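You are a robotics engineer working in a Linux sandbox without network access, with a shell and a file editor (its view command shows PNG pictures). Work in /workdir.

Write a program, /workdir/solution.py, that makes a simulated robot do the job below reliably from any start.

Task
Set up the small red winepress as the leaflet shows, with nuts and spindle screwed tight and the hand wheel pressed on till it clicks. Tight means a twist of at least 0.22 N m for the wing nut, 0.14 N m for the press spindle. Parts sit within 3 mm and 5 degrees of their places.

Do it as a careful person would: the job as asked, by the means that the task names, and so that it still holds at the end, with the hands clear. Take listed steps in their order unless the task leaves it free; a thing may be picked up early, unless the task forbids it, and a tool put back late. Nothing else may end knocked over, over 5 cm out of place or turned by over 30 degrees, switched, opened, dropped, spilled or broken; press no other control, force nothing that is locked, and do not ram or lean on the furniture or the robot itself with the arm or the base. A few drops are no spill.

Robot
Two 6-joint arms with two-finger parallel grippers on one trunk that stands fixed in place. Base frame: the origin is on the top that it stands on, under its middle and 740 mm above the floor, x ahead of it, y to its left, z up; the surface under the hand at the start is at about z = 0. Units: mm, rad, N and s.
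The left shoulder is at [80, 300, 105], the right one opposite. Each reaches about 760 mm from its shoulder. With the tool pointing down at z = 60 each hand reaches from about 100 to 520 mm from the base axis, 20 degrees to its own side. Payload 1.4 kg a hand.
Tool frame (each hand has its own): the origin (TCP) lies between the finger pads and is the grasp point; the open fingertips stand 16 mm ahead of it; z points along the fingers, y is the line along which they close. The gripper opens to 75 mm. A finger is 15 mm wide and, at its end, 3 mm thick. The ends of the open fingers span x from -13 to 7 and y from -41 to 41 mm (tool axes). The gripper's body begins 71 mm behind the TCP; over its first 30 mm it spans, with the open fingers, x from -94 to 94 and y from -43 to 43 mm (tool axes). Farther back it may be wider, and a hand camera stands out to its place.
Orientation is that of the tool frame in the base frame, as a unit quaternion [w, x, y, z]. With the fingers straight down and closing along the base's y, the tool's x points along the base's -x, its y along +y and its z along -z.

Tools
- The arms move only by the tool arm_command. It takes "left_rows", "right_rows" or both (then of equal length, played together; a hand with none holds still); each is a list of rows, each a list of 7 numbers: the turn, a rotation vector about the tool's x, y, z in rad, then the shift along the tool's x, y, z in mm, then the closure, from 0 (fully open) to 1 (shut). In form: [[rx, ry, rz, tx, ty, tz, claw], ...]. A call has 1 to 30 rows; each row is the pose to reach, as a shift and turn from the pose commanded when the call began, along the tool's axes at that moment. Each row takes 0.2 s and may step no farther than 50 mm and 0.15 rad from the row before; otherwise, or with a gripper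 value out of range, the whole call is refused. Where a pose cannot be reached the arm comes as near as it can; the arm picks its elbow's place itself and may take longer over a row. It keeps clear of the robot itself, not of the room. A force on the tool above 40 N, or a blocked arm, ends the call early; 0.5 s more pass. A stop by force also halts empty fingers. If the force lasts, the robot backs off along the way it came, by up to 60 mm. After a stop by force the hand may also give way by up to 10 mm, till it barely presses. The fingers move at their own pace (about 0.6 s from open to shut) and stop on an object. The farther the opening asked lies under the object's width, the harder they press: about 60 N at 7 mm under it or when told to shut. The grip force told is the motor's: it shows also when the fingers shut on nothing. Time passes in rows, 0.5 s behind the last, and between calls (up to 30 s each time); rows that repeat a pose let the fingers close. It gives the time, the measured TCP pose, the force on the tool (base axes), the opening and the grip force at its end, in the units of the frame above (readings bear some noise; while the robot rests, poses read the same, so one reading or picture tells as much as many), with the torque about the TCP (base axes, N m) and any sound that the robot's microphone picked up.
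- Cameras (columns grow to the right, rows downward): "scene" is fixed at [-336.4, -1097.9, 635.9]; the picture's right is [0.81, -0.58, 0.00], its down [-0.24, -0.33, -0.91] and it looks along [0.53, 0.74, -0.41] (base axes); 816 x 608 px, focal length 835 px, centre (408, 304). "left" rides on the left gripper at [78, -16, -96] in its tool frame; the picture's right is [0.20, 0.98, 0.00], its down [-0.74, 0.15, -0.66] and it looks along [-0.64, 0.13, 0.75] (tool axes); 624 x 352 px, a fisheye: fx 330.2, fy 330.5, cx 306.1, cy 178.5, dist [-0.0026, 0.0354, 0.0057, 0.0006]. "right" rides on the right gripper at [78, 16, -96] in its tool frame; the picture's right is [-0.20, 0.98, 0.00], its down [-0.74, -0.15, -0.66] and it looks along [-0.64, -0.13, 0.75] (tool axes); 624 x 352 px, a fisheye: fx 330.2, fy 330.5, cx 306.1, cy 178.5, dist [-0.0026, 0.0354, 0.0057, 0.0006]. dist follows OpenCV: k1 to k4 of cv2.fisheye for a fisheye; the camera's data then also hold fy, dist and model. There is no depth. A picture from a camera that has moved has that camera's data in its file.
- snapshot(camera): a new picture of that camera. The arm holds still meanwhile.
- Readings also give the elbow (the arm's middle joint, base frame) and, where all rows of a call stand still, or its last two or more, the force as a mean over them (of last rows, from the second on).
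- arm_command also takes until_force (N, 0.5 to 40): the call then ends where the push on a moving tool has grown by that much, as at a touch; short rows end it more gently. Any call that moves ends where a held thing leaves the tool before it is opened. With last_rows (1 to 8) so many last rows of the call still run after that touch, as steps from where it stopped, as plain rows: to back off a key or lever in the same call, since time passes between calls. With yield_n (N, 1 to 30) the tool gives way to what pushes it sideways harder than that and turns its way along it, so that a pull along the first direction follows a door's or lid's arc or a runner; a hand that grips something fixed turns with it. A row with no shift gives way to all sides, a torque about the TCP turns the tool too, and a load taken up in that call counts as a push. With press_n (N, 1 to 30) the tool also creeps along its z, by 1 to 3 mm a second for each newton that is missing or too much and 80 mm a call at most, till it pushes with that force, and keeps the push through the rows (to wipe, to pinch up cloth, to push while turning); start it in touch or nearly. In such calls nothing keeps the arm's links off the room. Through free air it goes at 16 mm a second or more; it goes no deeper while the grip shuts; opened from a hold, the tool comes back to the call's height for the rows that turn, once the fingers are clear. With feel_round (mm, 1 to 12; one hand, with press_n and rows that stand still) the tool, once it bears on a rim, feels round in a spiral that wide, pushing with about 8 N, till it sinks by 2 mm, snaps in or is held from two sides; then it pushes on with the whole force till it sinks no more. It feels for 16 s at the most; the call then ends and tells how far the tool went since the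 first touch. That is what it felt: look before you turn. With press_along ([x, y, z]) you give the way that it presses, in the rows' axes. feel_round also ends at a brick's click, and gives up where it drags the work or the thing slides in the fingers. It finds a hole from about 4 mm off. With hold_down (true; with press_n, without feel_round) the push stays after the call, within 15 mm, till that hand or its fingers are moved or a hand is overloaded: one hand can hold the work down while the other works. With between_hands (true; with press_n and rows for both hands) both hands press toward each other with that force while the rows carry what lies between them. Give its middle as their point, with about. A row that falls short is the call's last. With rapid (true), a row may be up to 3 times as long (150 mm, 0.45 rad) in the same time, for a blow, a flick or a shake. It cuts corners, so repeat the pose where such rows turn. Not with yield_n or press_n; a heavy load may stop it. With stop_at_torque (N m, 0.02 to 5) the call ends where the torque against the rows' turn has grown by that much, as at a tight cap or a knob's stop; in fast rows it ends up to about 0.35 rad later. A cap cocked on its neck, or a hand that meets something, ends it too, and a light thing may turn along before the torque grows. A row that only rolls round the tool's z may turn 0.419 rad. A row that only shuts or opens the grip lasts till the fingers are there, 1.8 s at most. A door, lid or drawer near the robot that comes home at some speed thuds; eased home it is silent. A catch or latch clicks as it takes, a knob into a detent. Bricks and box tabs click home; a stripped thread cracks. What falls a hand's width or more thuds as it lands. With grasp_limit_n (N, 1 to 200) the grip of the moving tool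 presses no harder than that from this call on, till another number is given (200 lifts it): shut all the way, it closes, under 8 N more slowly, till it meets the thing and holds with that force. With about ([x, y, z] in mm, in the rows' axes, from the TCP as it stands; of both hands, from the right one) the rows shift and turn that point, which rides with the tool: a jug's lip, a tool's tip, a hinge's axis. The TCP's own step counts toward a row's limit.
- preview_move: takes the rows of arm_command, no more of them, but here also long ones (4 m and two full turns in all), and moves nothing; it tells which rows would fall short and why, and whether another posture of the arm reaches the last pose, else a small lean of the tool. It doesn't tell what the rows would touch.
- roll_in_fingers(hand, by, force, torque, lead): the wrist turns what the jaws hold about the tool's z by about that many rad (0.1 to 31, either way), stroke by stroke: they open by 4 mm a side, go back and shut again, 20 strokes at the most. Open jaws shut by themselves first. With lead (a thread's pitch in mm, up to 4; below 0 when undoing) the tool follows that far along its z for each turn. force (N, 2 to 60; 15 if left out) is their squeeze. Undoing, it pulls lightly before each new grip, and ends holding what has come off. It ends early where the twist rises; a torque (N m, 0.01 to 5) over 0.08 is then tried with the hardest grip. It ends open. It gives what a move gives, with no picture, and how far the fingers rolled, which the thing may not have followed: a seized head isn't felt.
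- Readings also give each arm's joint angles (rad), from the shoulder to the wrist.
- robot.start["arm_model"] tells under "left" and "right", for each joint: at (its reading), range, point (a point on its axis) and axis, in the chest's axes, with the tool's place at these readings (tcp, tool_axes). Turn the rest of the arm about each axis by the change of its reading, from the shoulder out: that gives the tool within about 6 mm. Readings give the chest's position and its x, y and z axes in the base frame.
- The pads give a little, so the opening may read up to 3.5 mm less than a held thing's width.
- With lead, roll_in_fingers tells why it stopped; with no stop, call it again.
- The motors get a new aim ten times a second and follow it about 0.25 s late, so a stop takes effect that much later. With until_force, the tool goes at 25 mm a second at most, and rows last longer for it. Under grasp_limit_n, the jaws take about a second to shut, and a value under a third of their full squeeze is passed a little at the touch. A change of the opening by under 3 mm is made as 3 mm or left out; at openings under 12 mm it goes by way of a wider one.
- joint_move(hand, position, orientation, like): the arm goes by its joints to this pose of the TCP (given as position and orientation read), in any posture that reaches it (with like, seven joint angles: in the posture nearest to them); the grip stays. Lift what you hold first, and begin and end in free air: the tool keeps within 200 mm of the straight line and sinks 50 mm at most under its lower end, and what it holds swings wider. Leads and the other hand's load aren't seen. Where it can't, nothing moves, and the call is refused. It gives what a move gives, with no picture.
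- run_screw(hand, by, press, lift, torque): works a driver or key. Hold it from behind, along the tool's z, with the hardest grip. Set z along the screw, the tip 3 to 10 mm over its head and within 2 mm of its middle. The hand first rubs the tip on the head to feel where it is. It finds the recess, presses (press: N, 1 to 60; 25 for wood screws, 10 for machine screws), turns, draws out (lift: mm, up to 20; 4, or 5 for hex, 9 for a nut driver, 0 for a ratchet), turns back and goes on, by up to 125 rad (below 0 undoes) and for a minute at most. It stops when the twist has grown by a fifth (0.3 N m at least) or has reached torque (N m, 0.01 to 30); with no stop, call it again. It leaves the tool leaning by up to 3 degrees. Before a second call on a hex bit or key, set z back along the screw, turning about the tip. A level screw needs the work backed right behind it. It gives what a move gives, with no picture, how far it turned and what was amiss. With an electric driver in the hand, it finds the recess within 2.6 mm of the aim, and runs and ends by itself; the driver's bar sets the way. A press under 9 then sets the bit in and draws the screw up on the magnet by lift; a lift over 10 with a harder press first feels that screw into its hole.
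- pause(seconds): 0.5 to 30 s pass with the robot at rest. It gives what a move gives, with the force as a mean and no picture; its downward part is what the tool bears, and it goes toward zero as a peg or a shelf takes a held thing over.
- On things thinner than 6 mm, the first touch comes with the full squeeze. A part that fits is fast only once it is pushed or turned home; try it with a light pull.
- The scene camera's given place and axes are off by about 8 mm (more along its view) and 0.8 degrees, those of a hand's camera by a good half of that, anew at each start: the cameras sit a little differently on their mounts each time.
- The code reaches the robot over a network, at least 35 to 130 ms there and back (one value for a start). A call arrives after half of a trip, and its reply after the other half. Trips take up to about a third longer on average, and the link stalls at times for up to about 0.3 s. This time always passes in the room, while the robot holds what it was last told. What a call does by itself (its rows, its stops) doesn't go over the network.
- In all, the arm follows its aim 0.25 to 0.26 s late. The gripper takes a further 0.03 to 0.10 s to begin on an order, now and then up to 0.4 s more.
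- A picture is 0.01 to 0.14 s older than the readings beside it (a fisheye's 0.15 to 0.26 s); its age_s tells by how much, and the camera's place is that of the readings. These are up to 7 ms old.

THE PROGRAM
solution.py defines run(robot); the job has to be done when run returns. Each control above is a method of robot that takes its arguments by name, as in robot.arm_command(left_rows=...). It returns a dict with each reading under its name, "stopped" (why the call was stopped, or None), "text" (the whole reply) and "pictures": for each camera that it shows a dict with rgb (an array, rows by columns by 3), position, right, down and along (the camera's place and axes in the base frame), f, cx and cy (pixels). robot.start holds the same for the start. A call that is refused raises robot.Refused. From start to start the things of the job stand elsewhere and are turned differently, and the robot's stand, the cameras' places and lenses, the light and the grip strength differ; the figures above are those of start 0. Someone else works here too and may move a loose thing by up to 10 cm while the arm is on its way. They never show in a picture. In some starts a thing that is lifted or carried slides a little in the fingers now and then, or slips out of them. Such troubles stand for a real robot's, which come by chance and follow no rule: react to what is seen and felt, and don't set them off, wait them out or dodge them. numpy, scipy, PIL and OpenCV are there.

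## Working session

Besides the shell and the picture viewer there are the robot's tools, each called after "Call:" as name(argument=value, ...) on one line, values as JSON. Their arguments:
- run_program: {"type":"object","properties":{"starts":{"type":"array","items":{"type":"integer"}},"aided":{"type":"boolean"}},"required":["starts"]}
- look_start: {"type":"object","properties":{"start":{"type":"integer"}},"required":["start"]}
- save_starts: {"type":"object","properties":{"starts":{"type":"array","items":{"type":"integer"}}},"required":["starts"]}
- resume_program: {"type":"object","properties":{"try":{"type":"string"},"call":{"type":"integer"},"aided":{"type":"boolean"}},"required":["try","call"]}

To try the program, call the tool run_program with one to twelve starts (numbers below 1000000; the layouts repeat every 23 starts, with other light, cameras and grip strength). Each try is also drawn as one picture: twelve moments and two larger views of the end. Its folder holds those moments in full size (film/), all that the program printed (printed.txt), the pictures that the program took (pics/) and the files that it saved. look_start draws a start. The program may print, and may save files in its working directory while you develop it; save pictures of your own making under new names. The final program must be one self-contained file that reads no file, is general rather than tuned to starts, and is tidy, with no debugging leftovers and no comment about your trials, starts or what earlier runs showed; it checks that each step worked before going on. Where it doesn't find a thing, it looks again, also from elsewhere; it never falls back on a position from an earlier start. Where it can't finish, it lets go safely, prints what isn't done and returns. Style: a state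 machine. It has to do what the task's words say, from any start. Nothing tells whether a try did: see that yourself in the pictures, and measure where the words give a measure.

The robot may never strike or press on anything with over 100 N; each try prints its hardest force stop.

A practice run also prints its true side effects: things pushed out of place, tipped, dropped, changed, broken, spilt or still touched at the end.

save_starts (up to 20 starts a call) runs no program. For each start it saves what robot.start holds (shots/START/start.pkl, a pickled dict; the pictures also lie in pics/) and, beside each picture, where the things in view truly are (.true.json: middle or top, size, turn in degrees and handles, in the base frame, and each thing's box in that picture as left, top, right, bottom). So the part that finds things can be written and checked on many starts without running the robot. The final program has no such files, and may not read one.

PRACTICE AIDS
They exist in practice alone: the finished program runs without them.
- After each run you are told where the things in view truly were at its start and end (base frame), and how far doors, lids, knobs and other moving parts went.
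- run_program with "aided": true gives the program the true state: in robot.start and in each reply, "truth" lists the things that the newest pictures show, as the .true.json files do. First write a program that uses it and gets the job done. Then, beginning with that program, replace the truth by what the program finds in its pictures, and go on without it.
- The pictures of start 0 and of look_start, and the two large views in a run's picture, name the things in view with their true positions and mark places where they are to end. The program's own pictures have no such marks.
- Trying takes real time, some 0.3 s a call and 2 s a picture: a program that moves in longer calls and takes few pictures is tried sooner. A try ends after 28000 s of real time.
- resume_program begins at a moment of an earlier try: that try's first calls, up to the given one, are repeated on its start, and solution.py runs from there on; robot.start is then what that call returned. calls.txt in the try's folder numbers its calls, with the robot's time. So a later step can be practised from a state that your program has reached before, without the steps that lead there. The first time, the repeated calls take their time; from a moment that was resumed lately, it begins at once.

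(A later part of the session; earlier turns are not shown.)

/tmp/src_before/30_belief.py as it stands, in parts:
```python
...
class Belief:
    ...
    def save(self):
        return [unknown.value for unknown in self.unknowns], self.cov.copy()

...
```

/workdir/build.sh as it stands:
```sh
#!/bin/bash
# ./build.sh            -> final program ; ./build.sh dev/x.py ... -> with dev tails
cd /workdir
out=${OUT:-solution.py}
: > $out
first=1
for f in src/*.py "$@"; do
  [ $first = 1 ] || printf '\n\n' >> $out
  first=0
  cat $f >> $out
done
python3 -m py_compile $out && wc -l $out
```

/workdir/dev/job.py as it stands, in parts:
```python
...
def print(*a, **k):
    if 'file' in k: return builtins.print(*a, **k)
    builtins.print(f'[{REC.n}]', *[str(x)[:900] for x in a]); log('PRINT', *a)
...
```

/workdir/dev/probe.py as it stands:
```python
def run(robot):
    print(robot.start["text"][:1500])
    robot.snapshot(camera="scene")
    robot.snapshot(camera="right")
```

```bash
cd /workdir && cp solution.py dev/probe.py && ./build.sh && cmp solution.py v/solution_028.py && echo restored; ls runs/030_start162/pics; cat src/10_geometry.py | sed -n 85,171p; grep -n "leaflet" src/20_shapes.py src/50_search.py | head -20
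```

```text
3048 solution.py
restored
693_scene.json
693_scene.png
694_right.json
694_right.png
    """Poses on the straight way from A to B."""
    return A @ motion(np.multiply.outer(part, six_vector(inv(A) @ B)))


def heading(v):
    return np.arctan2(v[..., 1], v[..., 0])


def angle_between(a, b):
    return np.arccos(np.clip((unit(a) * unit(b)).sum(-1), -1, 1))


def wrap(angle, period=2 * np.pi):
    return (angle + period / 2) % period - period / 2


def lattice(*axes):
    return np.stack(np.meshgrid(*axes, indexing="ij"), -1).reshape(-1, len(axes))


def span(reach, step):
    n = int(round(reach / step))
    return np.arange(-n, n + 1) * float(step)


# ---------------------------------------------------------------------------
# Kinematics. `side` is +1 for the left arm and -1 for the right one.
# ---------------------------------------------------------------------------

JOINT_AXIS = (2, 1, 1, 1, 0, 2)
JOINT_LOW = np.array([-2.5, -1.535, 0.36, -1.535, -1.45, -2.059])
JOINT_HIGH = np.array([2.5, 2.059, 3.054, 1.535, 1.45, 2.059])
TCP_OFFSET = np.array([44.0, 0.0, 166.3])
LINK_MASSES = ((1, (0, 0, 132), 1.4), (2, (-55, 0, 125), 1.0), (3, (0, 0, 50), 0.45),
               (4, (0, 0, 0), 0.4), (5, (10, 0, 70), 0.8))


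def links(q, side):
    """The frames of the six joints and of the tool."""
    q = np.asarray(q, float)
    steps = ((60, 300 * side, 0), (20, 0, 105), (0, 0, 264), (-60, 0, 245), (0, 0, 74), (0, 0, 0))
    frames, T = [], np.eye(4)
    for j, step in enumerate(steps):
        T = T @ shift(*step) @ turn(JOINT_AXIS[j], q[..., j])
        frames.append(T)
    return frames + [T @ shift(*TCP_OFFSET)]


def forward(q, side):
    return links(q, side)[-1]


def inverse(T, side):
    """Joint angles for a tool pose; out of reach, they break the elbow's limit."""
    R = T[..., :3, :3]
    wrist = T[..., :3, 3] - R @ TCP_OFFSET - [60, 300 * side, 105]
    q1 = heading(wrist)
    A = turn(2, -q1)[..., :3, :3] @ R
    q5 = -np.arcsin(np.clip(A[..., 1, 2], -1, 1))
    q6 = np.arctan2(A[..., 1, 0], A[..., 1, 1])
    pitch = np.arctan2(A[..., 0, 2], A[..., 2, 2])
    r = norm(wrist[..., :2]) - 20 - 74 * np.sin(pitch)
    z = wrist[..., 2] - 74 * np.cos(pitch)
    upper, fore = 264.0, np.hypot(245, 60)
    bend = np.arccos(np.clip((r * r + z * z - upper ** 2 - fore ** 2) / (2 * upper * fore), -1, 1))
    q2 = np.arctan2(r, z) - np.arctan2(fore * np.sin(bend), upper + fore * np.cos(bend))
    q3 = bend + np.arctan2(60, 245)
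    return np.stack([q1, q2, q3, wrap(pitch - q2 - q3), q5, q6], -1)


def joint_room(q):
    return np.minimum(q - JOINT_LOW, JOINT_HIGH - q).min(-1)


def jacobian(frames, point):
    """Rows per joint: the speed of a point on the tool, and the rate of turning."""
    axes = np.stack([frames[j][..., :3, JOINT_AXIS[j]] for j in range(6)], -2)
    levers = np.stack([point - frames[j][..., :3, 3] for j in range(6)], -2)
    return np.concatenate([np.cross(axes, levers), axes], -1)


def gravity_torque(q):
    frames, torque = links(q, 0), np.zeros(np.shape(q))
    for link, centre, mass in LINK_MASSES:
        rise = jacobian(frames, apply(frames[link], centre))[..., :link + 1, 2]
        torque[..., :link + 1] -= 9.81e-3 * mass * rise
    return torque
src/20_shapes.py:214:    "leaflet": Shape().box(168, 211, -3, 0, (168, 0), LEAFLET_LEAN).brick(168, 211, -40, 0, (168, 0), LEAFLET_LEAN),
src/50_search.py:123:def find_leaflet(points):
```

```bash
cd /workdir && python3 - <<'E'
from PIL import Image
out=Image.new('RGB',(1440,608))
out.paste(Image.open('runs/030_start162/pics/693_scene.png').convert('RGB'),(0,0))
out.paste(Image.open('runs/030_start162/pics/694_right.png').convert('RGB'),(816,0))
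out.save('/tmp/m.png')
E
sed -n 1,269p src/20_shapes.py
```

```text
# ---------------------------------------------------------------------------
# Shapes of the parts and of the gripper
# ---------------------------------------------------------------------------

def polygon(radius, z, corners, at=(0, 0)):
    """A level regular polygon. Up to eight corners, the radius is that of its flats."""
    a = (np.arange(corners) + 0.5) * 2 * np.pi / corners
    r = radius / np.cos(np.pi / corners) if corners <= 8 else radius
    return np.c_[at[0] + r * np.cos(a), at[1] + r * np.sin(a), np.full(corners, float(z))]


def rectangle(a, b, z, at=(0, 0)):
    return np.array([(a, b, z), (-a, b, z), (-a, -b, z), (a, -b, z)], float) + [*at, 0]


class Shape:
    """A rigid body: triangles that hide things, edges that show, solids to keep clear of."""

    def __init__(self):
        self.triangles = np.zeros((0, 3, 3))
        self.ends = np.zeros((0, 2, 3))
        self.normals = np.zeros((0, 2, 3))
        self.sharp = np.zeros(0, bool)
        self.solids = []

    def middle(self):
        return (self.ends.min((0, 1)) + self.ends.max((0, 1))) / 2

    def radius(self):
        return norm(self.ends - self.middle).max()

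    def skin(self):
        """Points spread evenly over the surface."""
        a, b, c = np.swapaxes(self.triangles, 0, 1)
        areas = np.cumsum(norm(np.cross(b - a, c - a)))
        faces = np.searchsorted(areas, (np.arange(150) + 0.5) / 150 * areas[-1])
        return np.einsum("pk,pkd->pd", np.random.default_rng(0).dirichlet([1, 1, 1], 150), self.triangles[faces])

    def add_edges(self, a, b, n1, n2, sharp):
        self.ends = np.r_[self.ends, np.stack([a, b], 1)]
        self.normals = np.r_[self.normals, np.stack([n1 + 0 * a, n2 + 0 * a], 1)]
        self.sharp = np.r_[self.sharp, sharp | np.zeros(len(a), bool)]

    def loft(self, rings, closed=False, T=np.eye(4), unseen=()):
        """Skins a stack of rings; the last joins the first if closed, else both get a lid."""
        rings = apply(T, np.array(rings, float))
        if closed:
            low, high = rings, np.roll(rings, -1, 0)
        else:
            first, last = (0 * ring + ring.mean(0) for ring in rings[[0, -1]])
            low, high = np.r_[[first], rings], np.r_[rings, [last]]
        low_next, high_next = np.roll(low, -1, 1), np.roll(high, -1, 1)
        normals = unit(np.cross(high_next - low, high - low_next))
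        faces = np.r_[np.stack([low, low_next, high_next], 2), np.stack([low, high_next, high], 2)]
        faces = faces.reshape(-1, 3, 3)
        areas = norm(np.cross(faces[:, 1] - faces[:, 0], faces[:, 2] - faces[:, 0]))
        self.triangles = np.r_[self.triangles, faces[areas > 1e-6]]
        for k, ring in enumerate(rings):
            n1, n2 = normals[[k - 1, k] if closed else [k, k + 1]]
            if k not in unseen:
                self.add_edges(ring, np.roll(ring, -1, 0), n1, n2, (n1 * n2).sum(1) < 0.85)
        for a, b, n1 in zip(low, high, normals):
            n2 = np.roll(n1, 1, 0)
            if np.ptp(n1, axis=0).max() > 0.05:
                self.add_edges(a, b, n1, n2, (n1 * n2).sum(1) < 0.85)
        return self

    def lathe(self, profile, corners=24, at=(0, 0), closed=False, unseen=()):
        self.loft([polygon(r, z, corners, at) for r, z in profile], closed, unseen=unseen)
        return self

    def box(self, a, b, z0, z1, at=(0, 0), T=np.eye(4)):
        self.loft([rectangle(a, b, z0, at), rectangle(a, b, z1, at)], T=T)
        return self.brick(a, b, z0, z1, at, T)

    def mark(self, ring, T=np.eye(4)):
        """A line on a face that looks up, such as the rim of a hole."""
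        ring = apply(T, ring)
        self.add_edges(ring, np.roll(ring, -1, 0), T[:3, 2], T[:3, 2], True)
        return self

    def stripe(self, ring):
        """A line round an upright wall."""
        ahead = np.roll(ring, -1, 0)
        outward = unit((ring + ahead) * [1, 1, 0])
        self.add_edges(ring, ahead, outward, outward, True)
        return self

    def brick(self, a, b, z0, z1, at=(0, 0), T=np.eye(4)):
        self.solids.append((inv(T @ shift(*at, (z0 + z1) / 2)), np.array([a, b, (z1 - z0) / 2]), None))
        return self

    def tube(self, r0, r1, z0, z1, at=(0, 0)):
        r0 = r0 or -r1
        half = np.array([r1 - r0, z1 - z0]) / 2
        self.solids.append((inv(shift(*at, (z0 + z1) / 2)), half, (r0 + r1) / 2))
        return self

    def distance(self, points):
        """Signed distance of points, in the shape's frame, from its solids."""
        nearest = np.inf
        for into, half, radius in self.solids:
            p = points @ into[:3, :3].T + into[:3, 3]
            if radius is not None:
                p = np.stack([np.hypot(p[..., 0], p[..., 1]) - radius, p[..., 2]], -1)
            out = np.abs(p) - half
            nearest = np.minimum(nearest, norm(np.maximum(out, 0)) + np.minimum(out.max(-1), 0))
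        return nearest


POST_Y, SHOULDER_Z, STUD_TOP = 90.0, 166.3, 192.0
TRAY_FLOOR, PLATE_TOP, BOARD_TOP, WEB_TOP = 56.0, 60.0, 6.0, 9.0
BEAKER_SPOT, SPOT_TOP = (-90.0, -90.0), 7.0
SLOT_RADIUS, RING_HEIGHT, STAVE_LENGTH = 47.4, 22.0, 90.0
HOOP_SKIRT, YOKE_HEIGHT, PLUNGER_HEIGHT, PARCEL_HEIGHT = 13.0, 14.0, 66.0, 36.0
SHANK_LENGTH, HEX_TOP, PEG_TOP = 48.1, 64.2, 78.0
LEAFLET_LEAN = turn(1, -60 * DEG)
RACK_PLACES = [shift(x, y, 6.0) for x in (-64.5, -21.5, 21.5, 64.5) for y in (-29.25, 29.25)]


def make_press():
    press = Shape().lathe([(78, 52), (78, 66), (74, 66), (74, TRAY_FLOOR)], 48)
    press.lathe([(37.4, TRAY_FLOOR), (37.4, PLATE_TOP)], 8)
    press.tube(0, 78, 0, TRAY_FLOOR).tube(74, 78, 52, 66).box(15, 103, 33, 48)
    for y in (-POST_Y, POST_Y):
        press.lathe([(7.4, 48), (7.4, SHOULDER_Z), (4, SHOULDER_Z), (4, STUD_TOP)], 20, (0, y))
        press.tube(0, 7.4, 48, SHOULDER_Z, (0, y)).tube(0, 4, SHOULDER_Z, STUD_TOP, (0, y))
    press.box(15, 8.6, 51, 63, (93, 0), turn(2, -135 * DEG))
    press.box(96.6, 115.6, 0, BOARD_TOP, (-27, -8))
    for radius in (28.5, 30.5):
        press.mark(polygon(radius, BOARD_TOP, 32, BEAKER_SPOT))
    return press


def make_beaker():
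    beaker = Shape().lathe([(20.8, 0), (26, 8.2), (27.1, 40), (23.8, 40), (22, 4)], 32, unseen=(4,))
    return beaker.stripe(polygon(26.8, 30, 32)).stripe(polygon(27, 35.8, 32)).tube(0, 26.5, 0, 40)


def make_ring():
    ring = Shape().lathe([(56.6, 0), (56.6, RING_HEIGHT), (38, RING_HEIGHT), (38, 0)], 8, closed=True)
    for k in range(8):
        ring.mark(rectangle(6.3, 13.3, RING_HEIGHT, (SLOT_RADIUS, 0)), turn(2, k * np.pi / 4))
    return ring.tube(39, 59, 0, RING_HEIGHT)


def make_stave():
    profile = [(2.4, 0), (0, 2.4), (0, STAVE_LENGTH)]
    return Shape().loft([rectangle(6 - bevel, 13 - bevel, z) for bevel, z in profile]).brick(6, 13, 0, STAVE_LENGTH)


def make_hoop():
    profile = [(57.9, 0), (57.9, 17), (42.9, 17), (42.9, HOOP_SKIRT), (54.5, HOOP_SKIRT), (54.5, 0)]
    return Shape().lathe(profile, 8, closed=True, unseen=(3, 4, 5)).tube(44, 60, 0, 17)


def make_plunger():
    profile = [(36.5, 0), (36.5, 10.9), (13.95, 11.9), (13.95, 63.5), (13.3, 64), (13.85, 64), (13.85, PLUNGER_HEIGHT)]
    return Shape().lathe(profile, 32, unseen=(4, 5)).tube(0, 36.5, 0, 11).tube(0, 14, 0, PLUNGER_HEIGHT)


def make_yoke():
    yoke = Shape().box(104.7, 13.9, 0, YOKE_HEIGHT).mark(polygon(7.9, YOKE_HEIGHT, 16))
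    for x in (-POST_Y, POST_Y):
        yoke.mark(polygon(4.9, YOKE_HEIGHT, 16, (x, 0)))
    return yoke


def make_nut():
    nut = Shape().lathe([(8.4, 0), (8.4, 11.1), (4.2, 11.1), (4.2, 0)], 20, closed=True)
    wing = np.array([(7.3, 3), (18.8, 8.4), (18.8, 21.8), (12, 21.8), (7.3, 11.6)])
    for angle in (0, np.pi):
        faces = [np.c_[wing, np.full(5, side)] for side in (-1.8, 1.8)]
        nut.loft(faces, T=turn(2, angle) @ turn(0, np.pi / 2))
    return nut.tube(0, 8.4, 0, 11.1).brick(18.8, 1.8, 7, 21.8)


def make_spindle():
    spindle = Shape().lathe([(6.9, 0), (6.9, SHANK_LENGTH)], 20).tube(0, 7, 0, PEG_TOP)
    spindle.lathe([(13, SHANK_LENGTH), (13, HEX_TOP)], 6).tube(0, 14, SHANK_LENGTH, HEX_TOP)
    return spindle.lathe([(4, HEX_TOP), (4, PEG_TOP - 1)], 20)


def make_wheel():
    profile = [(29, 2), (29, 12), (25, 14), (23, WEB_TOP), (11, WEB_TOP), (9, 14), (5.3, 14), (5.3, 0)]
    return Shape().lathe(profile, 32, closed=True, unseen=(7,)).tube(0, 29, 0, 13)


def make_rack(stave_places=()):
    rack = Shape().box(85.9, 54, 0, 25.7)
    for place in stave_places:
        rack.box(6, 13, 20, STAVE_LENGTH, T=place)
    return rack


SHAPES = {
    "press": make_press(),
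    "ring": make_ring(),
    "hoop": make_hoop(),
    "yoke": make_yoke(),
    "nut": make_nut(),
    "spindle": make_spindle(),
    "wheel": make_wheel(),
    "stave": make_stave(),
    "beaker": make_beaker(),
    "parcel": Shape().lathe([(25.4, 0), (29.1, 7.6), (29.2, 28.4), (25.4, PARCEL_HEIGHT)])
                     .tube(0, 29, 0, PARCEL_HEIGHT),
    "plunger": make_plunger(),
    "block": Shape().box(26.8, 26.8, 0, 34).mark(polygon(8, 34, 16)),
    "rack": make_rack(),
    "leaflet": Shape().box(168, 211, -3, 0, (168, 0), LEAFLET_LEAN).brick(168, 211, -40, 0, (168, 0), LEAFLET_LEAN),
}

FINGER_SECTIONS = ((-71, -65, -8, 4.5, 25), (-60, -65, 7, 5, 25), (-51, -64.8, 6.5, 3.35, 24.4),
                   (-10.5, -28.8, 6.5, 0.8, 7.6), (16, -5.1, 6.5, -0.1, 2.9))


def make_finger(side, sections, grown=0.0):
    """Sections along the tool's z give the finger's back, front, inner and outer faces."""
    rings = np.array([[(front + grown, outer + grown, z), (0.6 * back if z < 16 else back, outer + grown, z),
                       (back - grown, inner - grown, z), (front + grown, inner - grown, z)]
                      for z, back, front, inner, outer in sections], float) * [1, side, 1]
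    rings[-1, :, 2] += grown
    return Shape().loft(rings[:, ::side], unseen=(0,))


FINGERS = {side: make_finger(side, FINGER_SECTIONS[2:]) for side in (1, -1)}
THICK_FINGERS = {side: make_finger(side, FINGER_SECTIONS, 1.5) for side in (1, -1)}
GRIPPER_BODY = Shape().box(45, 70, -100, -62, (-36, 0))


def gripper_triangles(opening):
    fingers = [THICK_FINGERS[side].triangles + [0, side * opening / 2, 0] for side in (1, -1)]
    return np.concatenate([GRIPPER_BODY.triangles, *fingers])


def make_finger_balls():
    """Balls (x, y, z, radius) on the faces of the finger on the +y side, with the gripper shut."""
    sections = np.array(FINGER_SECTIONS)
    balls = []
    for z in (16, 10, 3, -4, -11, -20, -30, -40, -51, -61, -70):
        _, _, front, inner, outer = (np.interp(z, sections[:, 0], column) for column in sections.T)
        back = np.interp(z, (-68, -10.5, 16), (-94, -28.8, -5))
        for x in np.linspace(back, front, int((front - back) / 11) + 2):
            balls += [(x, y, z, max(0, -z) / 30) for y in (inner, outer)]
    return np.array(balls)


FINGER_BALLS = make_finger_balls()
HAND_BALLS = np.array([(x, y, -80, 17) for x in (-76, -44, -12) for y in (-30, 0, 30)]
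                      + [(-44, 0, z, 38) for z in (-110, -140, -170)] + [(20, 0, -118, 14), (50, 0, -108, 14)])
CAMERA_BALL = np.array([82, -16, -101, 23])
LINK_BALLS = {1: np.array([(0, 0, z, 48) for z in (130, 200, 264)]),
              2: np.array([(-30, 0, 25, 48)] + [(-60, 0, z, 36) for z in (70, 115, 160, 205)]),
              3: np.array([(0, 0, 0, 48), (-30, 0, 40, 42), (-58, 0, 74, 42)])}
ARM_BALLS = {0: np.array([(0, 0, 30, 60), (20, 0, 105, 58)]), **LINK_BALLS,
             6: np.array([(0, 0, -20, 60), (-44, 0, -90, 75), (70, 0, -100, 40)])}
UPPER_ARM = Shape().tube(0, 57, -40, 280)


def stand_distance(points):
    """The distance of points from the zones round the trunk and the arms' feet, which the robot won't enter."""
    x, aside, z = points[..., 0], np.abs(np.abs(points[..., 1]) - 300), points[..., 2]
    trunk = norm(points[..., :2]) - np.interp(z, (80, 130), (64, 52))
    feet = np.maximum(np.hypot(x - 60, (aside - 70).clip(0)) - 55, z - 65)
    return np.minimum(np.minimum(trunk, feet), np.maximum(np.hypot(x - 60, aside) - 58, z - 150))
```

View /tmp/m.png

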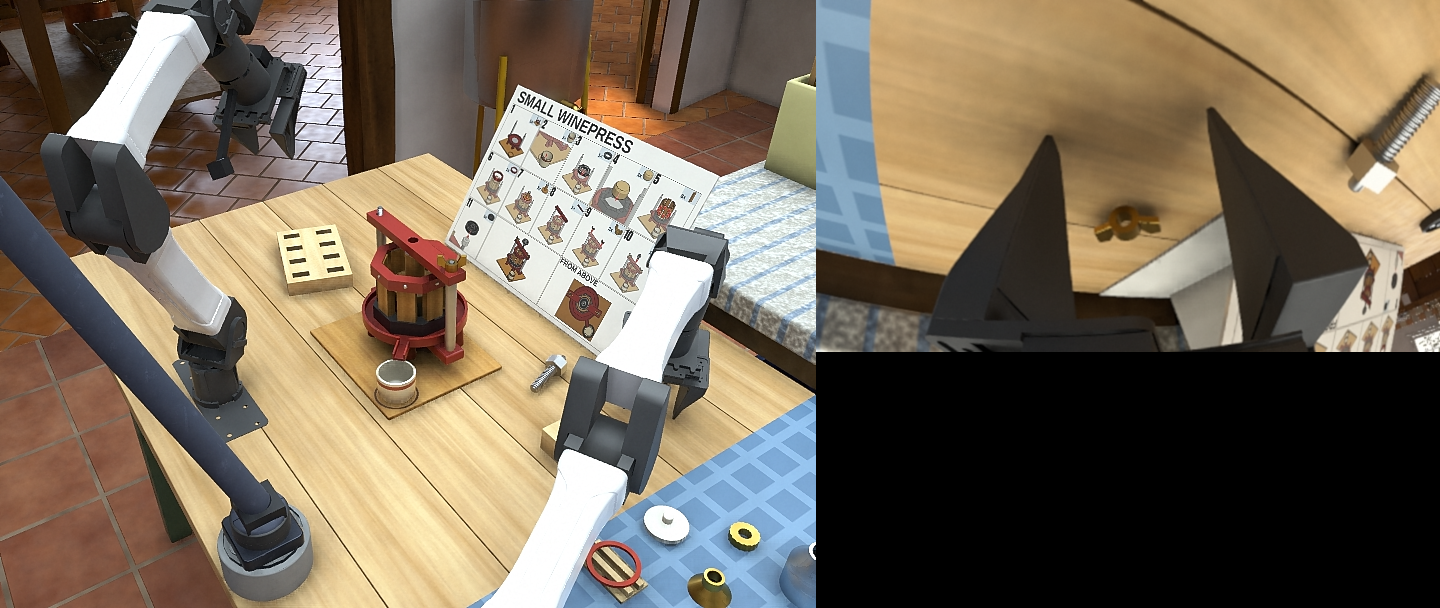

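```bash
cd /workdir && sed -n 95,150p src/50_search.py; cat > solution.py <<'E'
def run(robot):
    print("\n".join(l for l in robot.start["text"].split("\n") if not l.startswith(("left", "chest")))[:900])
E
```

```text
def table_plane(pictures):
    """The frame of the nearly level plane on which the pictures' textures agree best."""
    tile, heights = 10, span(40, 2)
    grid = level_grid((60, -700), (710, 800), 5)
    total, squares = np.zeros((2, len(heights)) + grid.shape[:2], np.float32)
    for picture in pictures:
        grey = np.float32(picture.rgb).sum(2)
        fine = cv2.GaussianBlur(grey, (0, 0), 1.0) - cv2.GaussianBlur(grey, (0, 0), 2.5)
        fine *= picture.open_pixels() / np.sqrt(cv2.GaussianBlur(fine ** 2, (0, 0), 5) + 9)
        into = inv(picture.eye.pose)
        under, level, over = (picture.project(apply(into, grid + z * UP)) for z in (-40, 0, 40))
        for k, u in enumerate(heights / 40):
            texture = sample(fine, level + u * (over - under) / 2 + u * u * ((over + under) / 2 - level))
            total[k] += texture
            squares[k] += texture ** 2
    rows, columns = np.array(grid.shape[:2]) // tile
    match = (total ** 2 - squares).reshape(len(heights), rows, tile, columns, tile).mean((2, 4))
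    match = np.arcsinh(match.reshape(len(heights), -1))
    middles = grid.reshape(rows, tile, columns, tile, 3).mean((1, 3)).reshape(-1, 3) - [350, 0, -1]
    plane = np.zeros(3)
    for steps in ((0.005, 0.003, 2), (0.001, 0.0006, 0.4)):
        planes = plane + lattice(span(12, 1), span(12, 1), span(12, 1)) * steps
        index = (planes @ middles.T - heights[0]) / 2
        scores = sum(np.interp(at, np.arange(len(heights)), m) for at, m in zip(index.T, match.T))
        plane = planes[scores.argmax()]
    return motion([350, 0, plane[2], plane[1], -plane[0], 0]) @ shift(x=-350)


def find_leaflet(points):
    """The pose of the leaning sheet on which the most features lie."""
    points = points[(points[:, 2] > 15) & (points[:, 0] < AREA[1, 0] - 40)]
    best, pose = 40, None
    for yaw in span(15, 0.5) * DEG:
        sheet = apply(inv(turn(2, yaw) @ LEAFLET_LEAN), points)
        for level in sheet[:40 * (len(sheet) // 40):len(sheet) // 40 or 1, 2]:
            across = np.sort(sheet[np.abs(sheet[:, 2] - level) < 2.5, 1])
            ends = np.searchsorted(across, across + 410)
            first = (ends - np.arange(len(ends))).argmax()
            if ends[first] - first > best:
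                best, middle = ends[first] - first, np.percentile(across[first:ends[first]], [0.5, 99.5]).mean()
                pose = turn(2, yaw) @ shift(level / LEAFLET_LEAN[0, 2], middle)
    return pose


class Bench:
    """The bare wood. Past its rim other things may stand, the taller the farther out."""

    def __init__(self, top):
        wood = np.uint8((np.abs(top.paint[..., :2]) < [0.22, 0.24]).all(-1))
        gains, cells = cv2.morphologyEx(wood, cv2.MORPH_OPEN, np.ones((9, 9))).ravel() - 0.3, top.grid.reshape(-1, 3)
        self.inward, self.rim = np.array([[1.0, 0]]), AREA[0, :1]
        for side in (90, -90, 180):
            normals = turn(2, (side + span(6, 0.5)) * DEG)[:, :2, 0]
            levels = (np.int32((cells[:, :2] @ normal + 1000) / CELL) for normal in normals)
            cut_off = np.cumsum([np.bincount(level, gains * (self.inset(cells) > 0), 1000) for level in levels], 1)
            k, level = np.unravel_index(cut_off.argmin(), cut_off.shape)
```

Call:
resume_program(try="029_start162", call=625)

```text
start 162: the program ran to its end; ended at 1564 s after 0 calls; force stops 0; side effects: none; picture: runs/031_start162/film.png
truly, at the start (base frame, mm): juice beaker middle [139.0, 94.0, 20.0], turned 93.0 degrees; stave ring middle [488.0, 545.0, 11.0], turned -90.0 degrees; oak stave middle [320.0, 591.0, 51.0], turned -109.0 degrees; oak stave middle [305.0, 550.0, 51.0], turned -109.0 degrees; oak stave middle [291.0, 510.0, 51.0], turned -109.0 degrees; oak stave middle [277.0, 469.0, 51.0], turned -109.0 degrees; oak stave middle [374.0, 572.0, 51.0], turned -109.0 degrees; oak stave middle [360.0, 531.0, 51.0], turned -109.0 degrees; oak stave middle [346.0, 491.0, 51.0], turned -109.0 degrees; oak stave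 middle [332.0, 450.0, 51.0], turned -109.0 degrees; basket hoop middle [539.0, 709.0, 9.0], turned -86.0 degrees; pomace parcel middle [284.0, -93.0, 18.0], turned 60.0 degrees; oak plunger middle [525.0, -130.0, 33.0], turned -93.0 degrees; press yoke middle [120.0, 477.0, 7.0], turned -154.0 degrees; wing nut middle [285.0, 47.0, 9.0], turned -89.0 degrees; wing nut middle [594.0, -29.0, 9.0], turned 130.0 degrees
truly, at the end (base frame, mm): juice beaker middle [264.0, 150.0, 27.0], turned 17.0 degrees; stave ring middle [353.0, 240.0, 67.0], turned 135.0 degrees; oak stave middle [353.0, 193.0, 101.0], turned -90.0 degrees; oak stave middle [319.0, 207.0, 101.0], turned -135.0 degrees; oak stave middle [400.0, 240.0, 101.0], turned 180.0 degrees; oak stave middle [386.0, 207.0, 101.0], turned -45.0 degrees; oak stave middle [352.0, 287.0, 101.0], turned -90.0 degrees; oak stave middle [305.0, 240.0, 101.0], turned 180.0 degrees; oak stave middle [319.0, 273.0, 101.0], turned -46.0 degrees; basket hoop middle [352.0, 239.0, 141.0], turned -135.0 degrees; pomace parcel middle [354.0, 239.0, 79.0], turned 113.0 degrees; oak plunger middle [354.0, 240.0, 130.0], turned -12.0 degrees; press yoke middle [352.0, 241.0, 173.0], turned -90.0 degrees; wing nut middle [353.0, 150.0, 191.0], turned 145.0 degrees; wing nut middle [594.0, -29.0, 9.0], turned 130.0 degrees; press spindle middle [463.0, 63.0, 12.0], turned 106.0 degrees
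t: 1564.3
right_position: [597.0, -12.5, 79.3]
right_orientation: [0.318, -0.321, 0.888, 0.088]
right_force: [-3.4, -2.2, -0.2]
right_ft_torque: [0.06, -0.04, -0.03]
right_opening: 61.9
right_grip_force: 0.0
right_joint angles: [0.482, 1.045, 0.0, 0.536, 0.892, 1.487, -0.183]
right_elbow: [280.1, -185.1, 237.3]
right joints allow a turn about the tool's z of: [2.269, -1.92]
```

Call:
resume_program(try="029_start162", call=629)

```text
start 162: the program ran to its end; ended at 1570 s after 0 calls; force stops 0; side effects: none; picture: runs/032_start162/film.png
truly, at the start (base frame, mm): juice beaker middle [139.0, 94.0, 20.0], turned 93.0 degrees; stave ring middle [488.0, 545.0, 11.0], turned -90.0 degrees; oak stave middle [320.0, 591.0, 51.0], turned -109.0 degrees; oak stave middle [305.0, 550.0, 51.0], turned -109.0 degrees; oak stave middle [291.0, 510.0, 51.0], turned -109.0 degrees; oak stave middle [277.0, 469.0, 51.0], turned -109.0 degrees; oak stave middle [374.0, 572.0, 51.0], turned -109.0 degrees; oak stave middle [360.0, 531.0, 51.0], turned -109.0 degrees; oak stave middle [346.0, 491.0, 51.0], turned -109.0 degrees; oak stave middle [332.0, 450.0, 51.0], turned -109.0 degrees; basket hoop middle [539.0, 709.0, 9.0], turned -86.0 degrees; pomace parcel middle [284.0, -93.0, 18.0], turned 60.0 degrees; oak plunger middle [525.0, -130.0, 33.0], turned -93.0 degrees; press yoke middle [120.0, 477.0, 7.0], turned -154.0 degrees; wing nut middle [285.0, 47.0, 9.0], turned -89.0 degrees; wing nut middle [594.0, -29.0, 9.0], turned 130.0 degrees
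truly, at the end (base frame, mm): juice beaker middle [264.0, 150.0, 27.0], turned 17.0 degrees; stave ring middle [353.0, 240.0, 67.0], turned 135.0 degrees; oak stave middle [353.0, 193.0, 101.0], turned -90.0 degrees; oak stave middle [319.0, 207.0, 101.0], turned -135.0 degrees; oak stave middle [400.0, 240.0, 101.0], turned 180.0 degrees; oak stave middle [386.0, 207.0, 101.0], turned -45.0 degrees; oak stave middle [352.0, 287.0, 101.0], turned -90.0 degrees; oak stave middle [386.0, 273.0, 101.0], turned -135.0 degrees; oak stave middle [305.0, 240.0, 101.0], turned 180.0 degrees; oak stave middle [319.0, 273.0, 101.0], turned -46.0 degrees; basket hoop middle [352.0, 239.0, 141.0], turned -135.0 degrees; pomace parcel middle [354.0, 239.0, 79.0], turned 113.0 degrees; oak plunger middle [354.0, 240.0, 130.0], turned -12.0 degrees; press yoke middle [352.0, 241.0, 173.0], turned -90.0 degrees; wing nut middle [353.0, 150.0, 191.0], turned 145.0 degrees; wing nut middle [594.0, -29.0, 9.0], turned 130.0 degrees
t: 1570.4
right_position: [567.0, -33.1, 55.9]
right_orientation: [0.237, -0.337, 0.908, 0.079]
right_force: [-3.0, -1.7, -0.9]
right_ft_torque: [0.07, -0.03, -0.02]
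right_opening: 61.9
right_grip_force: 0.0
right_joint angles: [0.471, 1.058, 0.0, 0.541, 1.047, 1.471, -0.213]
right_elbow: [283.1, -186.1, 235.3]
right joints allow a turn about the tool's z of: [2.269, -1.745]
stops so far: 1
```

```bash
cd /workdir && ./build.sh && cmp solution.py v/solution_028.py && echo restored
```

```text
3048 solution.py
restored
```

```bash
cd /workdir && cat build.sh dev/rec.py dev/keep.py dev/job.py; wc -l dev/dbg.py dev/fake.py; cat dev/fake.py | head -70
```

```text
#!/bin/bash
# ./build.sh            -> final program ; ./build.sh dev/x.py ... -> with dev tails
cd /workdir
out=${OUT:-solution.py}
: > $out
first=1
for f in src/*.py "$@"; do
  [ $first = 1 ] || printf '\n\n' >> $out
  first=0
  cat $f >> $out
done
python3 -m py_compile $out && wc -l $out
import pickle, time, os, sys
np.set_printoptions(precision=2, suppress=True, linewidth=200)
class Recorder:
    def __init__(s, robot):
        s.r = robot; s.start = robot.start; s.Refused = robot.Refused; s.n = 0; s.truths = []; globals()['REC'] = s; s.f = open('log.pkl', 'wb'); s.put('start', {}, robot.start); s.wait = 0
    def put(s, name, k, r):
        if isinstance(r, dict) and r.get('pictures'):
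            r = {**r, 'pictures': {c: {**p, 'rgb': cv2.imencode('.png', p['rgb'], [cv2.IMWRITE_PNG_COMPRESSION, 1])[1]} for c, p in r['pictures'].items()}}
        pickle.dump((name, k, r), s.f); s.f.flush()
    def __getattr__(s, name):
        def call(**k):
            s.n += 1; t = time.time()
            try: r = getattr(s.r, name)(**k)
            except s.Refused as e:
                s.put(name, k, str(e)); print('REFUSED', name, e); raise
            s.wait += time.time() - t
            s.put(name, k, r)
            if r.get('truth'): s.truths = s.truths[-5:] + [r['truth']]
            if r.get('stopped'): print('STOPPED', s.n, name, r['stopped'])
            return r
        return call
import pickle, io
def _names():
    g = globals(); m = {id(v): ('g', k) for k, v in g.items() if isinstance(v, (type, Shape))}
    m.update({id(v): ('s', k) for k, v in SHAPES.items()})
    m.update({id(v): ('p', k) for k, v in g.get('PARTS', {}).items()}); return m
def save(obj, path):
    m = _names()
    class P(pickle.Pickler):
        def persistent_id(s, o):
            if type(o).__name__ in ('Recorder', 'Replay', 'Fake') : return ('r', 0)
            return m.get(id(o))
    with open(path, 'wb') as f: P(f).dump(obj)
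def restore(path, robot=None):
    class U(pickle.Unpickler):
        def persistent_load(s, p): return robot if p[0] == 'r' else {'g': globals(), 's': SHAPES, 'p': globals().get('PARTS')}[p[0]][p[1]]
    with open(path, 'rb') as f: return U(f).load()
# dev tail: logs, checkpoints, resume
import glob, traceback, json
CFG = json.load(open(os.environ.get('CFG', '/workdir/dev/cfg.json'))); json.dump(CFG, open('cfg.json', 'w'))
LAB = CFG.get('lab', {}).get(str(START))
def _wrap(cls, name, after):
    f = getattr(cls, name)
    def g(s, *a, **k):
        r = f(s, *a, **k); after(s, r, *a, **k); return r
    setattr(cls, name, g)
def _rel(b, t): return fmt(inv(b.frame) @ t.pose @ inv(b.turned))
def _F(arm): return np.array(arm.reply[arm.hand + '_force'])
_wrap(Hand, 'line_up', lambda s, r, b, p: log('  lined', _rel(b, s.arm.held), 'want', fmt(p[:6]), 'F', _F(s.arm)))
_wrap(Hand, 'guide', lambda s, r, b, a, k: log('  guided', _rel(b, s.arm.held), 'want', fmt(k[-1][:6]), 'F', _F(s.arm), 'open', s.arm.opening))
_wrap(Hand, 'try_seat', lambda s, r, b, st, aim, al: log('  try_seat', r, aim[:2]))
_wrap(Hand, 'take', lambda s, r, t, tw, h: log('  took', r, s.arm.hand, 'open', s.arm.opening, 'w', h.width, 'pitch', round(h.pitch / DEG), 'grip', s.arm.reply[s.arm.hand + '_grip_force']))
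_wrap(Hand, 'let_go', lambda s, r, p: log('  let go'))
def _turned(s, r, angles, **k):
    log(f'   turn rows {len(angles)} got {(s.held_at-s.bearing)/DEG:.0f} twist {s.arm.twist:.2f} open {s.arm.opening:.1f} z {s.thing.pose[2,3]:.1f}', 'F', _F(s.arm), 'drift', (s.arm.pose - s.screwed(s.held_at - s.bearing) @ s.held[0])[:3, 3])
_wrap(Screwing, 'turn_through', _turned)
_wrap(Screwing, 'take_hold', lambda s, r: log(f'  stroke {s.strokes} grip {s.grip} at {(s.held_at-s.low)/DEG:.0f} open {s.arm.opening:.1f} twist {s.arm.twist:.2f}', truth(s.thing.kind, s.thing.middle)))
_read = Arm.read
KEYS = set()
def _read2(s, r):
    _read(s, r)
    new = set(r) - KEYS; KEYS.update(r)
    odd = [k for k in r if not k.startswith(('left_', 'right_', 'chest', 'left joints', 'right joints')) and k not in ('t', 'text', 'stopped', 'pictures', 'truth', 'stops so far')]
    if odd: log('   reply', {k: r[k] for k in odd})
Arm.read = _read2
def _now(job): return max(a.reply['t'] for a in job.scene.arms)
import builtins
def print(*a, **k):
    if 'file' in k: return builtins.print(*a, **k)
    builtins.print(f'[{REC.n}]', *[str(x)[:900] for x in a]); log('PRINT', *a)
def dev_run(job, state):
    global JOB
    t0 = time.time(); JOB = job
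    for kind in job.todo if LAB else ():
        if kind not in CFG['labs'][LAB]: job.todo[kind] = []
    if LAB: job.todo['stave'] = job.todo['stave'][:CFG.get('labstaves', 8)]
    while state is not State.DONE:
        if state is State.CHOOSE or state is State.CLICK or (state is State.GRIP_THREAD and job.screwing is None):
            os.makedirs('ck', exist_ok=True); save((job, state, REC.n, REC.last), f'ck/{REC.n:04d}.pkl')
            if job.kind in CFG.get('stop_after', []) and not job.todo[job.kind]: state = State.FINISH
        if state not in (State.GRIP_THREAD, State.RUN_DOWN):
            log(state.name, job.kind, f't {_now(job):.0f} real {time.time()-t0:.0f} cpu {time.process_time():.0f}')
        was = state
        state = job.step(state)
        if was is State.CHOOSE and state is State.FETCH:
            p = job.plan; log(f' plan {job.kind} {p.hand.arm.hand} cost {p.cost:.1f} w {p.hold.width} pitch {p.hold.pitch/DEG:.0f} spot {p.spot is not None} seat', fmt(job.seat), 'pinch z', round(p.hold.pinch[2, 3]), 'to tilt', p.spot is not None and round(angle_between(p.spot[:3, 2], UP) / DEG))
        if was is State.CHECK and job.thing and job.berth:
            log('  sits', _rel(job.berth, job.thing), truth(job.kind, job.thing.middle))
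        if LAB:
            if state in (State.GRIP_THREAD, State.CLICK): state = State.ADVANCE
            if state is State.REVIEW: state = State.FINISH
            if job.setbacks > CFG.get('patience', 99) and was is not State.FINISH and state is not State.DONE:
                print('GAVE UP', job.kind)
                try:
                    job.finish()
                except Trouble as e: print('finish', e)
                if job.kind in ('ring', 'yoke', 'spindle') or any(a.held for a in job.scene.arms): state = State.DONE
                else: job.thing.seated = True; state = State.ADVANCE; job.setbacks = 0
        if time.time() - t0 > CFG.get('real', 1e9) and state is State.CHOOSE: state = State.FINISH
        if job.setbacks > CFG.get('patience', 99) and state is not State.DONE and was is not State.FINISH: state = State.FINISH
    print('left', [k for k, v in job.todo.items() if v])
    print(f'calls {REC.n} t {_now(job):.0f} real {time.time()-t0:.0f} cpu {time.process_time():.0f} rss {__import__("resource").getrusage(0).ru_maxrss//1000}')
def _mark(r): return (r.get('t'), str(r.get('left_joint angles')), str(r.get('right_joint angles')))
_put = Recorder.put
def _put2(s, name, k, r):
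    _put(s, name, k, r)
    if isinstance(r, dict): s.last = _mark(r)
Recorder.put = _put2
def run(robot):
    robot = Recorder(robot)
    try:
        if robot.start.get('t', 1) > 0.5:
            job, state, robot.n, _ = restore('/workdir/runs/' + CFG['resume'][str(START)], robot)
            for a in job.scene.arms: a.robot = robot
        else: job, state = Job(robot), State.SURVEY
        dev_run(job, state)
    except Exception:
        print('CRASH', traceback.format_exc()[-500:])
# drops on purpose, to practise the recovery
DROPS = [tuple(d) for d in CFG.get('drops', {}).get(str(START), [])]; COUNT = {}
if LAB:
    _r = np.random.default_rng(START)
    DROPS += [(k, n, int(_r.integers(4, 9))) for k, ns in CFG['labs'][LAB].items() for n in ns]
_insert = Hand.insert
def _insert2(s, berth):
    arm = s.arm; kind = arm.held.kind; COUNT[kind] = COUNT.get(kind, 0) + 1
    d = [d for d in DROPS if d[0] == kind and d[1] == COUNT[kind]]
    if not d: return _insert(s, berth)
    robot = arm.robot
    class Dropper:
        Refused = robot.Refused
        def __getattr__(_, n): return getattr(robot, n)
        def arm_command(_, **k):
            rows = k[arm.hand + '_rows']
            if len(rows) < 11: return robot.arm_command(**k)
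            rows = rows[:min(d[0][2], len(rows) - 5) + 1]
            for r in rows[-2:]: r[6] = 0.0
            arm.robot = robot; arm.read(robot.arm_command(**{arm.hand + '_rows': rows}, grasp_limit_n=200)); arm.forget_aim(); arm.emptied = True
            JOB.setbacks = 0; s.tried = []
            raise Trouble('dropped on purpose')
    arm.robot = Dropper()
    try: _insert(s, berth)
    finally: arm.robot = robot
Hand.insert = _insert2
def loose_truth(sc, thing):
    out = []
    for tr in REC.truths[::-1]:
        for t in tr:
            if thing.kind == t['name'].split()[-1] and not any(o.known and o.kind == thing.kind and norm(o.middle - t['centre']) < 28 for o in sc.things) and not any(norm(np.array(t['centre']) - u[0]) < 3 for u in out): out.append((t['centre'], t['tilt']))
    return out
_leads = Scene.leads
def _leads2(s, thing, pictures, area):
    t0 = time.process_time(); os.makedirs('ld', exist_ok=True)
    save((s, s.things.index(thing), [area], [(p.rgb, p.eye.pose, p.eye.local.value, p.opening, p.wood, p.focal, p.centre, p.lens) for p in pictures], list(REC.truths)), f'ld/{REC.n:04d}.pkl')
    L = _leads(s, thing, pictures, area)
    log(f' leads {thing.kind} pics {len(pictures)} cpu {time.process_time()-t0:.0f} true', loose_truth(s, thing), '|', ' | '.join(f'{"free" if g.free else "flat"} q{g.quality:.2f} {g.middle.round()} t{angle_between(g.pose[:3, 2], UP)/DEG:.0f}' for g in L[:3]))
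    if len(pictures) in range(1, 6):
        ims = []
        for p in pictures:
            im = _crop(p.rgb, 312, 176, 624, 352, 1, gain=1.25)
            for g, c in zip(L[:2], ((0, 255, 0), (255, 0, 255))):
                for e in g.outlines([p], 1):
                    for u, v in e.uv: cv2.rectangle(im, (int(u + .5), int(v + .5)), (int(u + .5), int(v + .5)), c, -1)
            ims.append(im)
        ims += [ims[0] * 0] * (len(ims) % 2)
        cv2.imwrite(f'ld/{REC.n:04d}.jpg', np.vstack([np.hstack(ims[i:i + 2]) for i in range(0, len(ims), 2)]), [cv2.IMWRITE_JPEG_QUALITY, 92])
    return L
Scene.leads = _leads2
_wrap(Scene, 'accept', lambda s, r, t, g: s.searching and log(' accepted', t.kind, t.middle, 'z axis', t.pose[:3, 2]))
  36 dev/dbg.py
  54 dev/fake.py
  90 total
# smoke test: an ideal robot and blind trust instead of pictures.  fake.py RUN [seed] [chaos]
exec(open('/workdir/dev/load.py').read())
run=sys.argv[1];rng=np.random.default_rng(int(sys.argv[2]) if len(sys.argv)>2 else 0);chaos=float(sys.argv[3]) if len(sys.argv)>3 else 0
class Fake:
    class Refused(Exception): pass
    n=0;rows=0;twist=0;strokes=0
    def reply(s,arm,q,opening,stopped=None):
        s.n+=1;j=q*[-arm.side,1,1,1,-arm.side,-arm.side]+[0,0,0,0,np.pi/2,0]
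        return {arm.hand+'_joint angles':np.insert(j,2,0).tolist(),arm.hand+'_opening':opening,arm.hand+'_ft_torque':[0,0,s.twist],'stopped':stopped,'heard':'click' if state is State.CLICK else None}
    def arm_command(s,**k):
        arm=next(a for a in job.scene.arms if a.hand+'_rows' in k);rows=np.array(k[arm.hand+'_rows']);s.rows+=len(rows)
        assert len(rows)<=30 and np.isfinite(rows).all()
        aim=inverse(forward(arm.aim,arm.side)@motion(rows[-1,[3,4,5,0,1,2]]),arm.side)
        q=aim-arm.friction.lead(aim,arm.direction);opening=75*(1-rows[-1,6]);stopped=None
        if state is State.CLICK and opening<40 and arm.tool.pose_at(q)[2,3]<job.thing.pose[2,3]+15: q=arm.q
        if opening==0:
            if state in (State.GRIP_THREAD,State.RUN_DOWN,State.TIGHTEN): opening=arm.opening if arm.opening<40 and state is not State.GRIP_THREAD else s.width()
            elif arm.held: opening=arm.opening
            elif state is State.FETCH: opening=job.plan.hold.width
        s.twist=0
        if state in (State.RUN_DOWN,State.TIGHTEN) and job.screwing.strokes>2: s.twist=0.4
        if rng.random()<chaos and state is not State.SURVEY:
            stopped='chaos';q=(q+arm.q)/2
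            if arm.held and rng.random()<.5: opening=0;arm.held.was=s.last_pose.get(arm.held)
        return s.reply(arm,q,opening,stopped)
    last_pose={}
    def width(s):
        w=job.screwing;return w.thread.pinches[int(np.argmin([abs(six_vector(inv(w.axis@turn(2,w.bearing)@g)@w.arm.pose)[:3]).sum() for g in w.grips]))].width
    def joint_move(s,hand,position,orientation):
        arm=next(a for a in job.scene.arms if a.hand==hand);return s.reply(arm,within_limits(arm.aim,0.02),arm.opening)
R=Fake();sc=restore(sorted(glob.glob(f'/workdir/runs/{run}/ck/*.pkl'))[0],R)[0].scene
for a in sc.arms: a.robot=R
_S=Scene;Scene=lambda r:sc;job=Job(R);Scene=_S
def examine(s,arm,thing,doubt,frame=None,instead=None,others=()):
    if rng.random()<chaos*3: return 0.2
    if instead is not None: thing.local.value=thing.local.value@inv(thing.pose)@instead
    if thing.parent is None: R.last_pose[thing]=thing.pose
    elif thing is arm.held and job.plan.spot is not None: R.last_pose[thing]=job.plan.spot
    return 1.0
Scene.examine=examine
import types
def leads(s,thing,pictures,areas):
    pose=R.last_pose.get(thing,shift(250,-400)@RESTS[thing.kind][0][0])
    g=types.SimpleNamespace(pose=pose,middle=apply(pose,thing.shape.middle),quality=1,free=False,shape=thing.shape);g.or_reversed=lambda:g
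    return [g]*int(rng.random()<0.8)
Scene.leads=leads
Scene.search_picture=lambda s,arm:types.SimpleNamespace(eye=types.SimpleNamespace(pose=arm.eye.pose),shows=lambda *a:True)
state=State.CHOOSE;t0=time.time();log=[]
while state is not State.DONE:
    if state is State.CHOOSE: log.append('|'+(job.kind or '')[:2])
    elif state not in (State.FETCH,State.INSERT,State.CHECK,State.ADVANCE): log.append(state.name[:4].lower())
    if state is State.GRIP_THREAD and job.screwing is None: job.thing.put(job.berth.pose(key(5)),ON_THREAD,job.berth.base)
    state=job.step(state)
print(' '.join(log));print(run,'left',[k for k,v in job.todo.items() if v],'calls',R.n,'rows',R.rows,f'{time.time()-t0:.0f}s')
```

```bash
cd /workdir && cat dev/load.py | head -30; sed -n 1,45p src/40_vision.py; ls runs/029_start162/pics | grep png | head -24 | tr '\n' ' '; cat runs/029_start162/pics/685_right.json; grep -n "^AREA" -A2 src/50_search.py
```

```text
import glob, pickle, sys, time
for _f in sorted(glob.glob('/workdir/src/*.py')): exec(compile(open(_f).read(), _f, 'exec'))
np.set_printoptions(precision=2, suppress=True, linewidth=200)
def readlog(run):
    run = '/workdir/runs/' + run
    with open(run + '/log.pkl', 'rb') as f:
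        while True:
            try: n, k, r = pickle.load(f)
            except Exception: return
            if isinstance(r, dict):
                for p in (r.get('pictures') or {}).values(): p['rgb'] = cv2.imdecode(p['rgb'], 1)
            yield n, k, r
def crop(im, cx, cy, w, h, z, lab='', gain=1.0):
    M = np.float32([[z, 0, -(cx - w / 2) * z + (z - 1) / 2], [0, z, -(cy - h / 2) * z + (z - 1) / 2]])
    o = cv2.warpAffine(im, M, (int(w * z), int(h * z)), flags=cv2.INTER_CUBIC)
    if gain != 1: o = (255 * (o / 255.) ** (1 / gain)).astype(np.uint8)
    o = np.ascontiguousarray(o[..., ::-1]); cv2.putText(o, str(lab), (3, 16), 0, .55, (0, 255, 255), 2); return o
def grid(ims, cols, out='/workdir/v/a.png', scale=1):
    h = max(i.shape[0] for i in ims); w = max(i.shape[1] for i in ims); rows = -(-len(ims) // cols); S = np.zeros((rows * h, cols * w, 3), np.uint8)
    for k, i in enumerate(ims): r, c = divmod(k, cols); S[r * h:r * h + i.shape[0], c * w:c * w + i.shape[1]] = i
    cv2.imwrite(out, S if scale == 1 else cv2.resize(S, None, fx=scale, fy=scale, interpolation=cv2.INTER_AREA))
class Replay:
    class Refused(Exception): pass
    class End(BaseException): pass
    def __init__(s, run, stop=1e9):
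        s.it = readlog(run); s.start = next(s.it)[2]; s.truth = {}; s.n = 0; s.stop = stop; s.note(s.start)
    def note(s, r):
        for t in r.get('truth') or []: s.truth[(t['name'].split()[-1], *t['centre'][:2])] = t
    def __getattr__(s, name):
        if name.startswith('__'): raise AttributeError(name)
# ---------------------------------------------------------------------------
# Pictures: projection, edges and features
# ---------------------------------------------------------------------------

NUDGE = np.array([0.05] * 3 + [2e-4] * 3)
NUDGES = motion(np.diag(NUDGE))
EDGE_BIAS = 0.5
OPPONENT_COLOURS = np.float32([[0.33, 0.8, 0.3], [0.33, -0.8, 0.3], [0.33, 0, -0.6]])


def hidden(points, triangles, slack=1.0):
    """Which points lie behind a triangle, as seen from the origin."""
    if not len(triangles) or not len(points):
        return np.zeros(len(points), bool)
    sides = np.cross(triangles, np.roll(triangles, -1, 1))
    volume = (sides[:, 0] * triangles[:, 2]).sum(1)
    sides, volume = np.float32(sides[volume < 0]), np.float32(volume[volume < 0])
    rays = np.float32(points * (1 - slack / norm(points))[:, None])
    a, b, c = (rays @ sides[:, k].T for k in range(3))
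    return ((np.maximum(np.maximum(a, b), c) <= 0) & (a + b + c < volume)).any(1)


def cone(middle, radius):
    """Half the angle under which a ball is seen from the origin."""
    return np.arcsin(np.minimum(1, radius / norm(middle)))


def sample(image, uv, how=cv2.INTER_LINEAR):
    return cv2.remap(image, np.float32(uv), None, how, borderMode=cv2.BORDER_REPLICATE)


def colour_gradients(rgb):
    """The gradients of three opponent colours, and how large noise makes them."""
    colours = cv2.GaussianBlur(np.float32(rgb), (0, 0), 0.6) @ OPPONENT_COLOURS
    gx, gy = cv2.Sobel(colours, -1, 1, 0) / 8, cv2.Sobel(colours, -1, 0, 1) / 8
    return gx, gy, 0.7 + 0.012 * cv2.blur(colours[..., 0], (9, 9))


def edge_maps(gx, gy, noise):
    """For eight directions of the normal: how surely an edge runs through each pixel."""
    xx, xy, yy = (np.einsum("ijk,ijk->ij", a, b) / noise ** 2 for a, b in ((gx, gx), (gx, gy), (gy, gy)))
    maps = []
    for angle in np.arange(8) * np.pi / 8:
        c, s = float(np.cos(angle)), float(np.sin(angle))
        across = np.abs(c * c * xx + 2 * c * s * xy + s * s * yy)
000_left.png 000_right.png 000_scene.png 009_left.png 012_left.png 014_left.png 017_left.png 019_left.png 022_left.png 025_left.png 027_left.png 030_left.png 037_right.png 039_right.png 042_right.png 044_right.png 047_right.png 050_right.png 053_right.png 055_right.png 058_right.png 065_left.png 067_left.png 073_left.png {"position": [491.6, -75.0, 104.9], "right": [-0.4921, 0.8668, 0.0803], "down": [0.1975, 0.0214, 0.9801], "along": [0.8478, 0.4981, -0.1817], "f": 330.2, "cx": 306.1, "cy": 178.5, "fy": 330.5, "dist": [-0.0026, 0.0354, 0.0057, 0.0006], "model": "fisheye", "age_s": 0.225}5:AREA = np.array([[20.0, -760.0], [780.0, 860.0]])
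6-CELL = 2.0
7-
```

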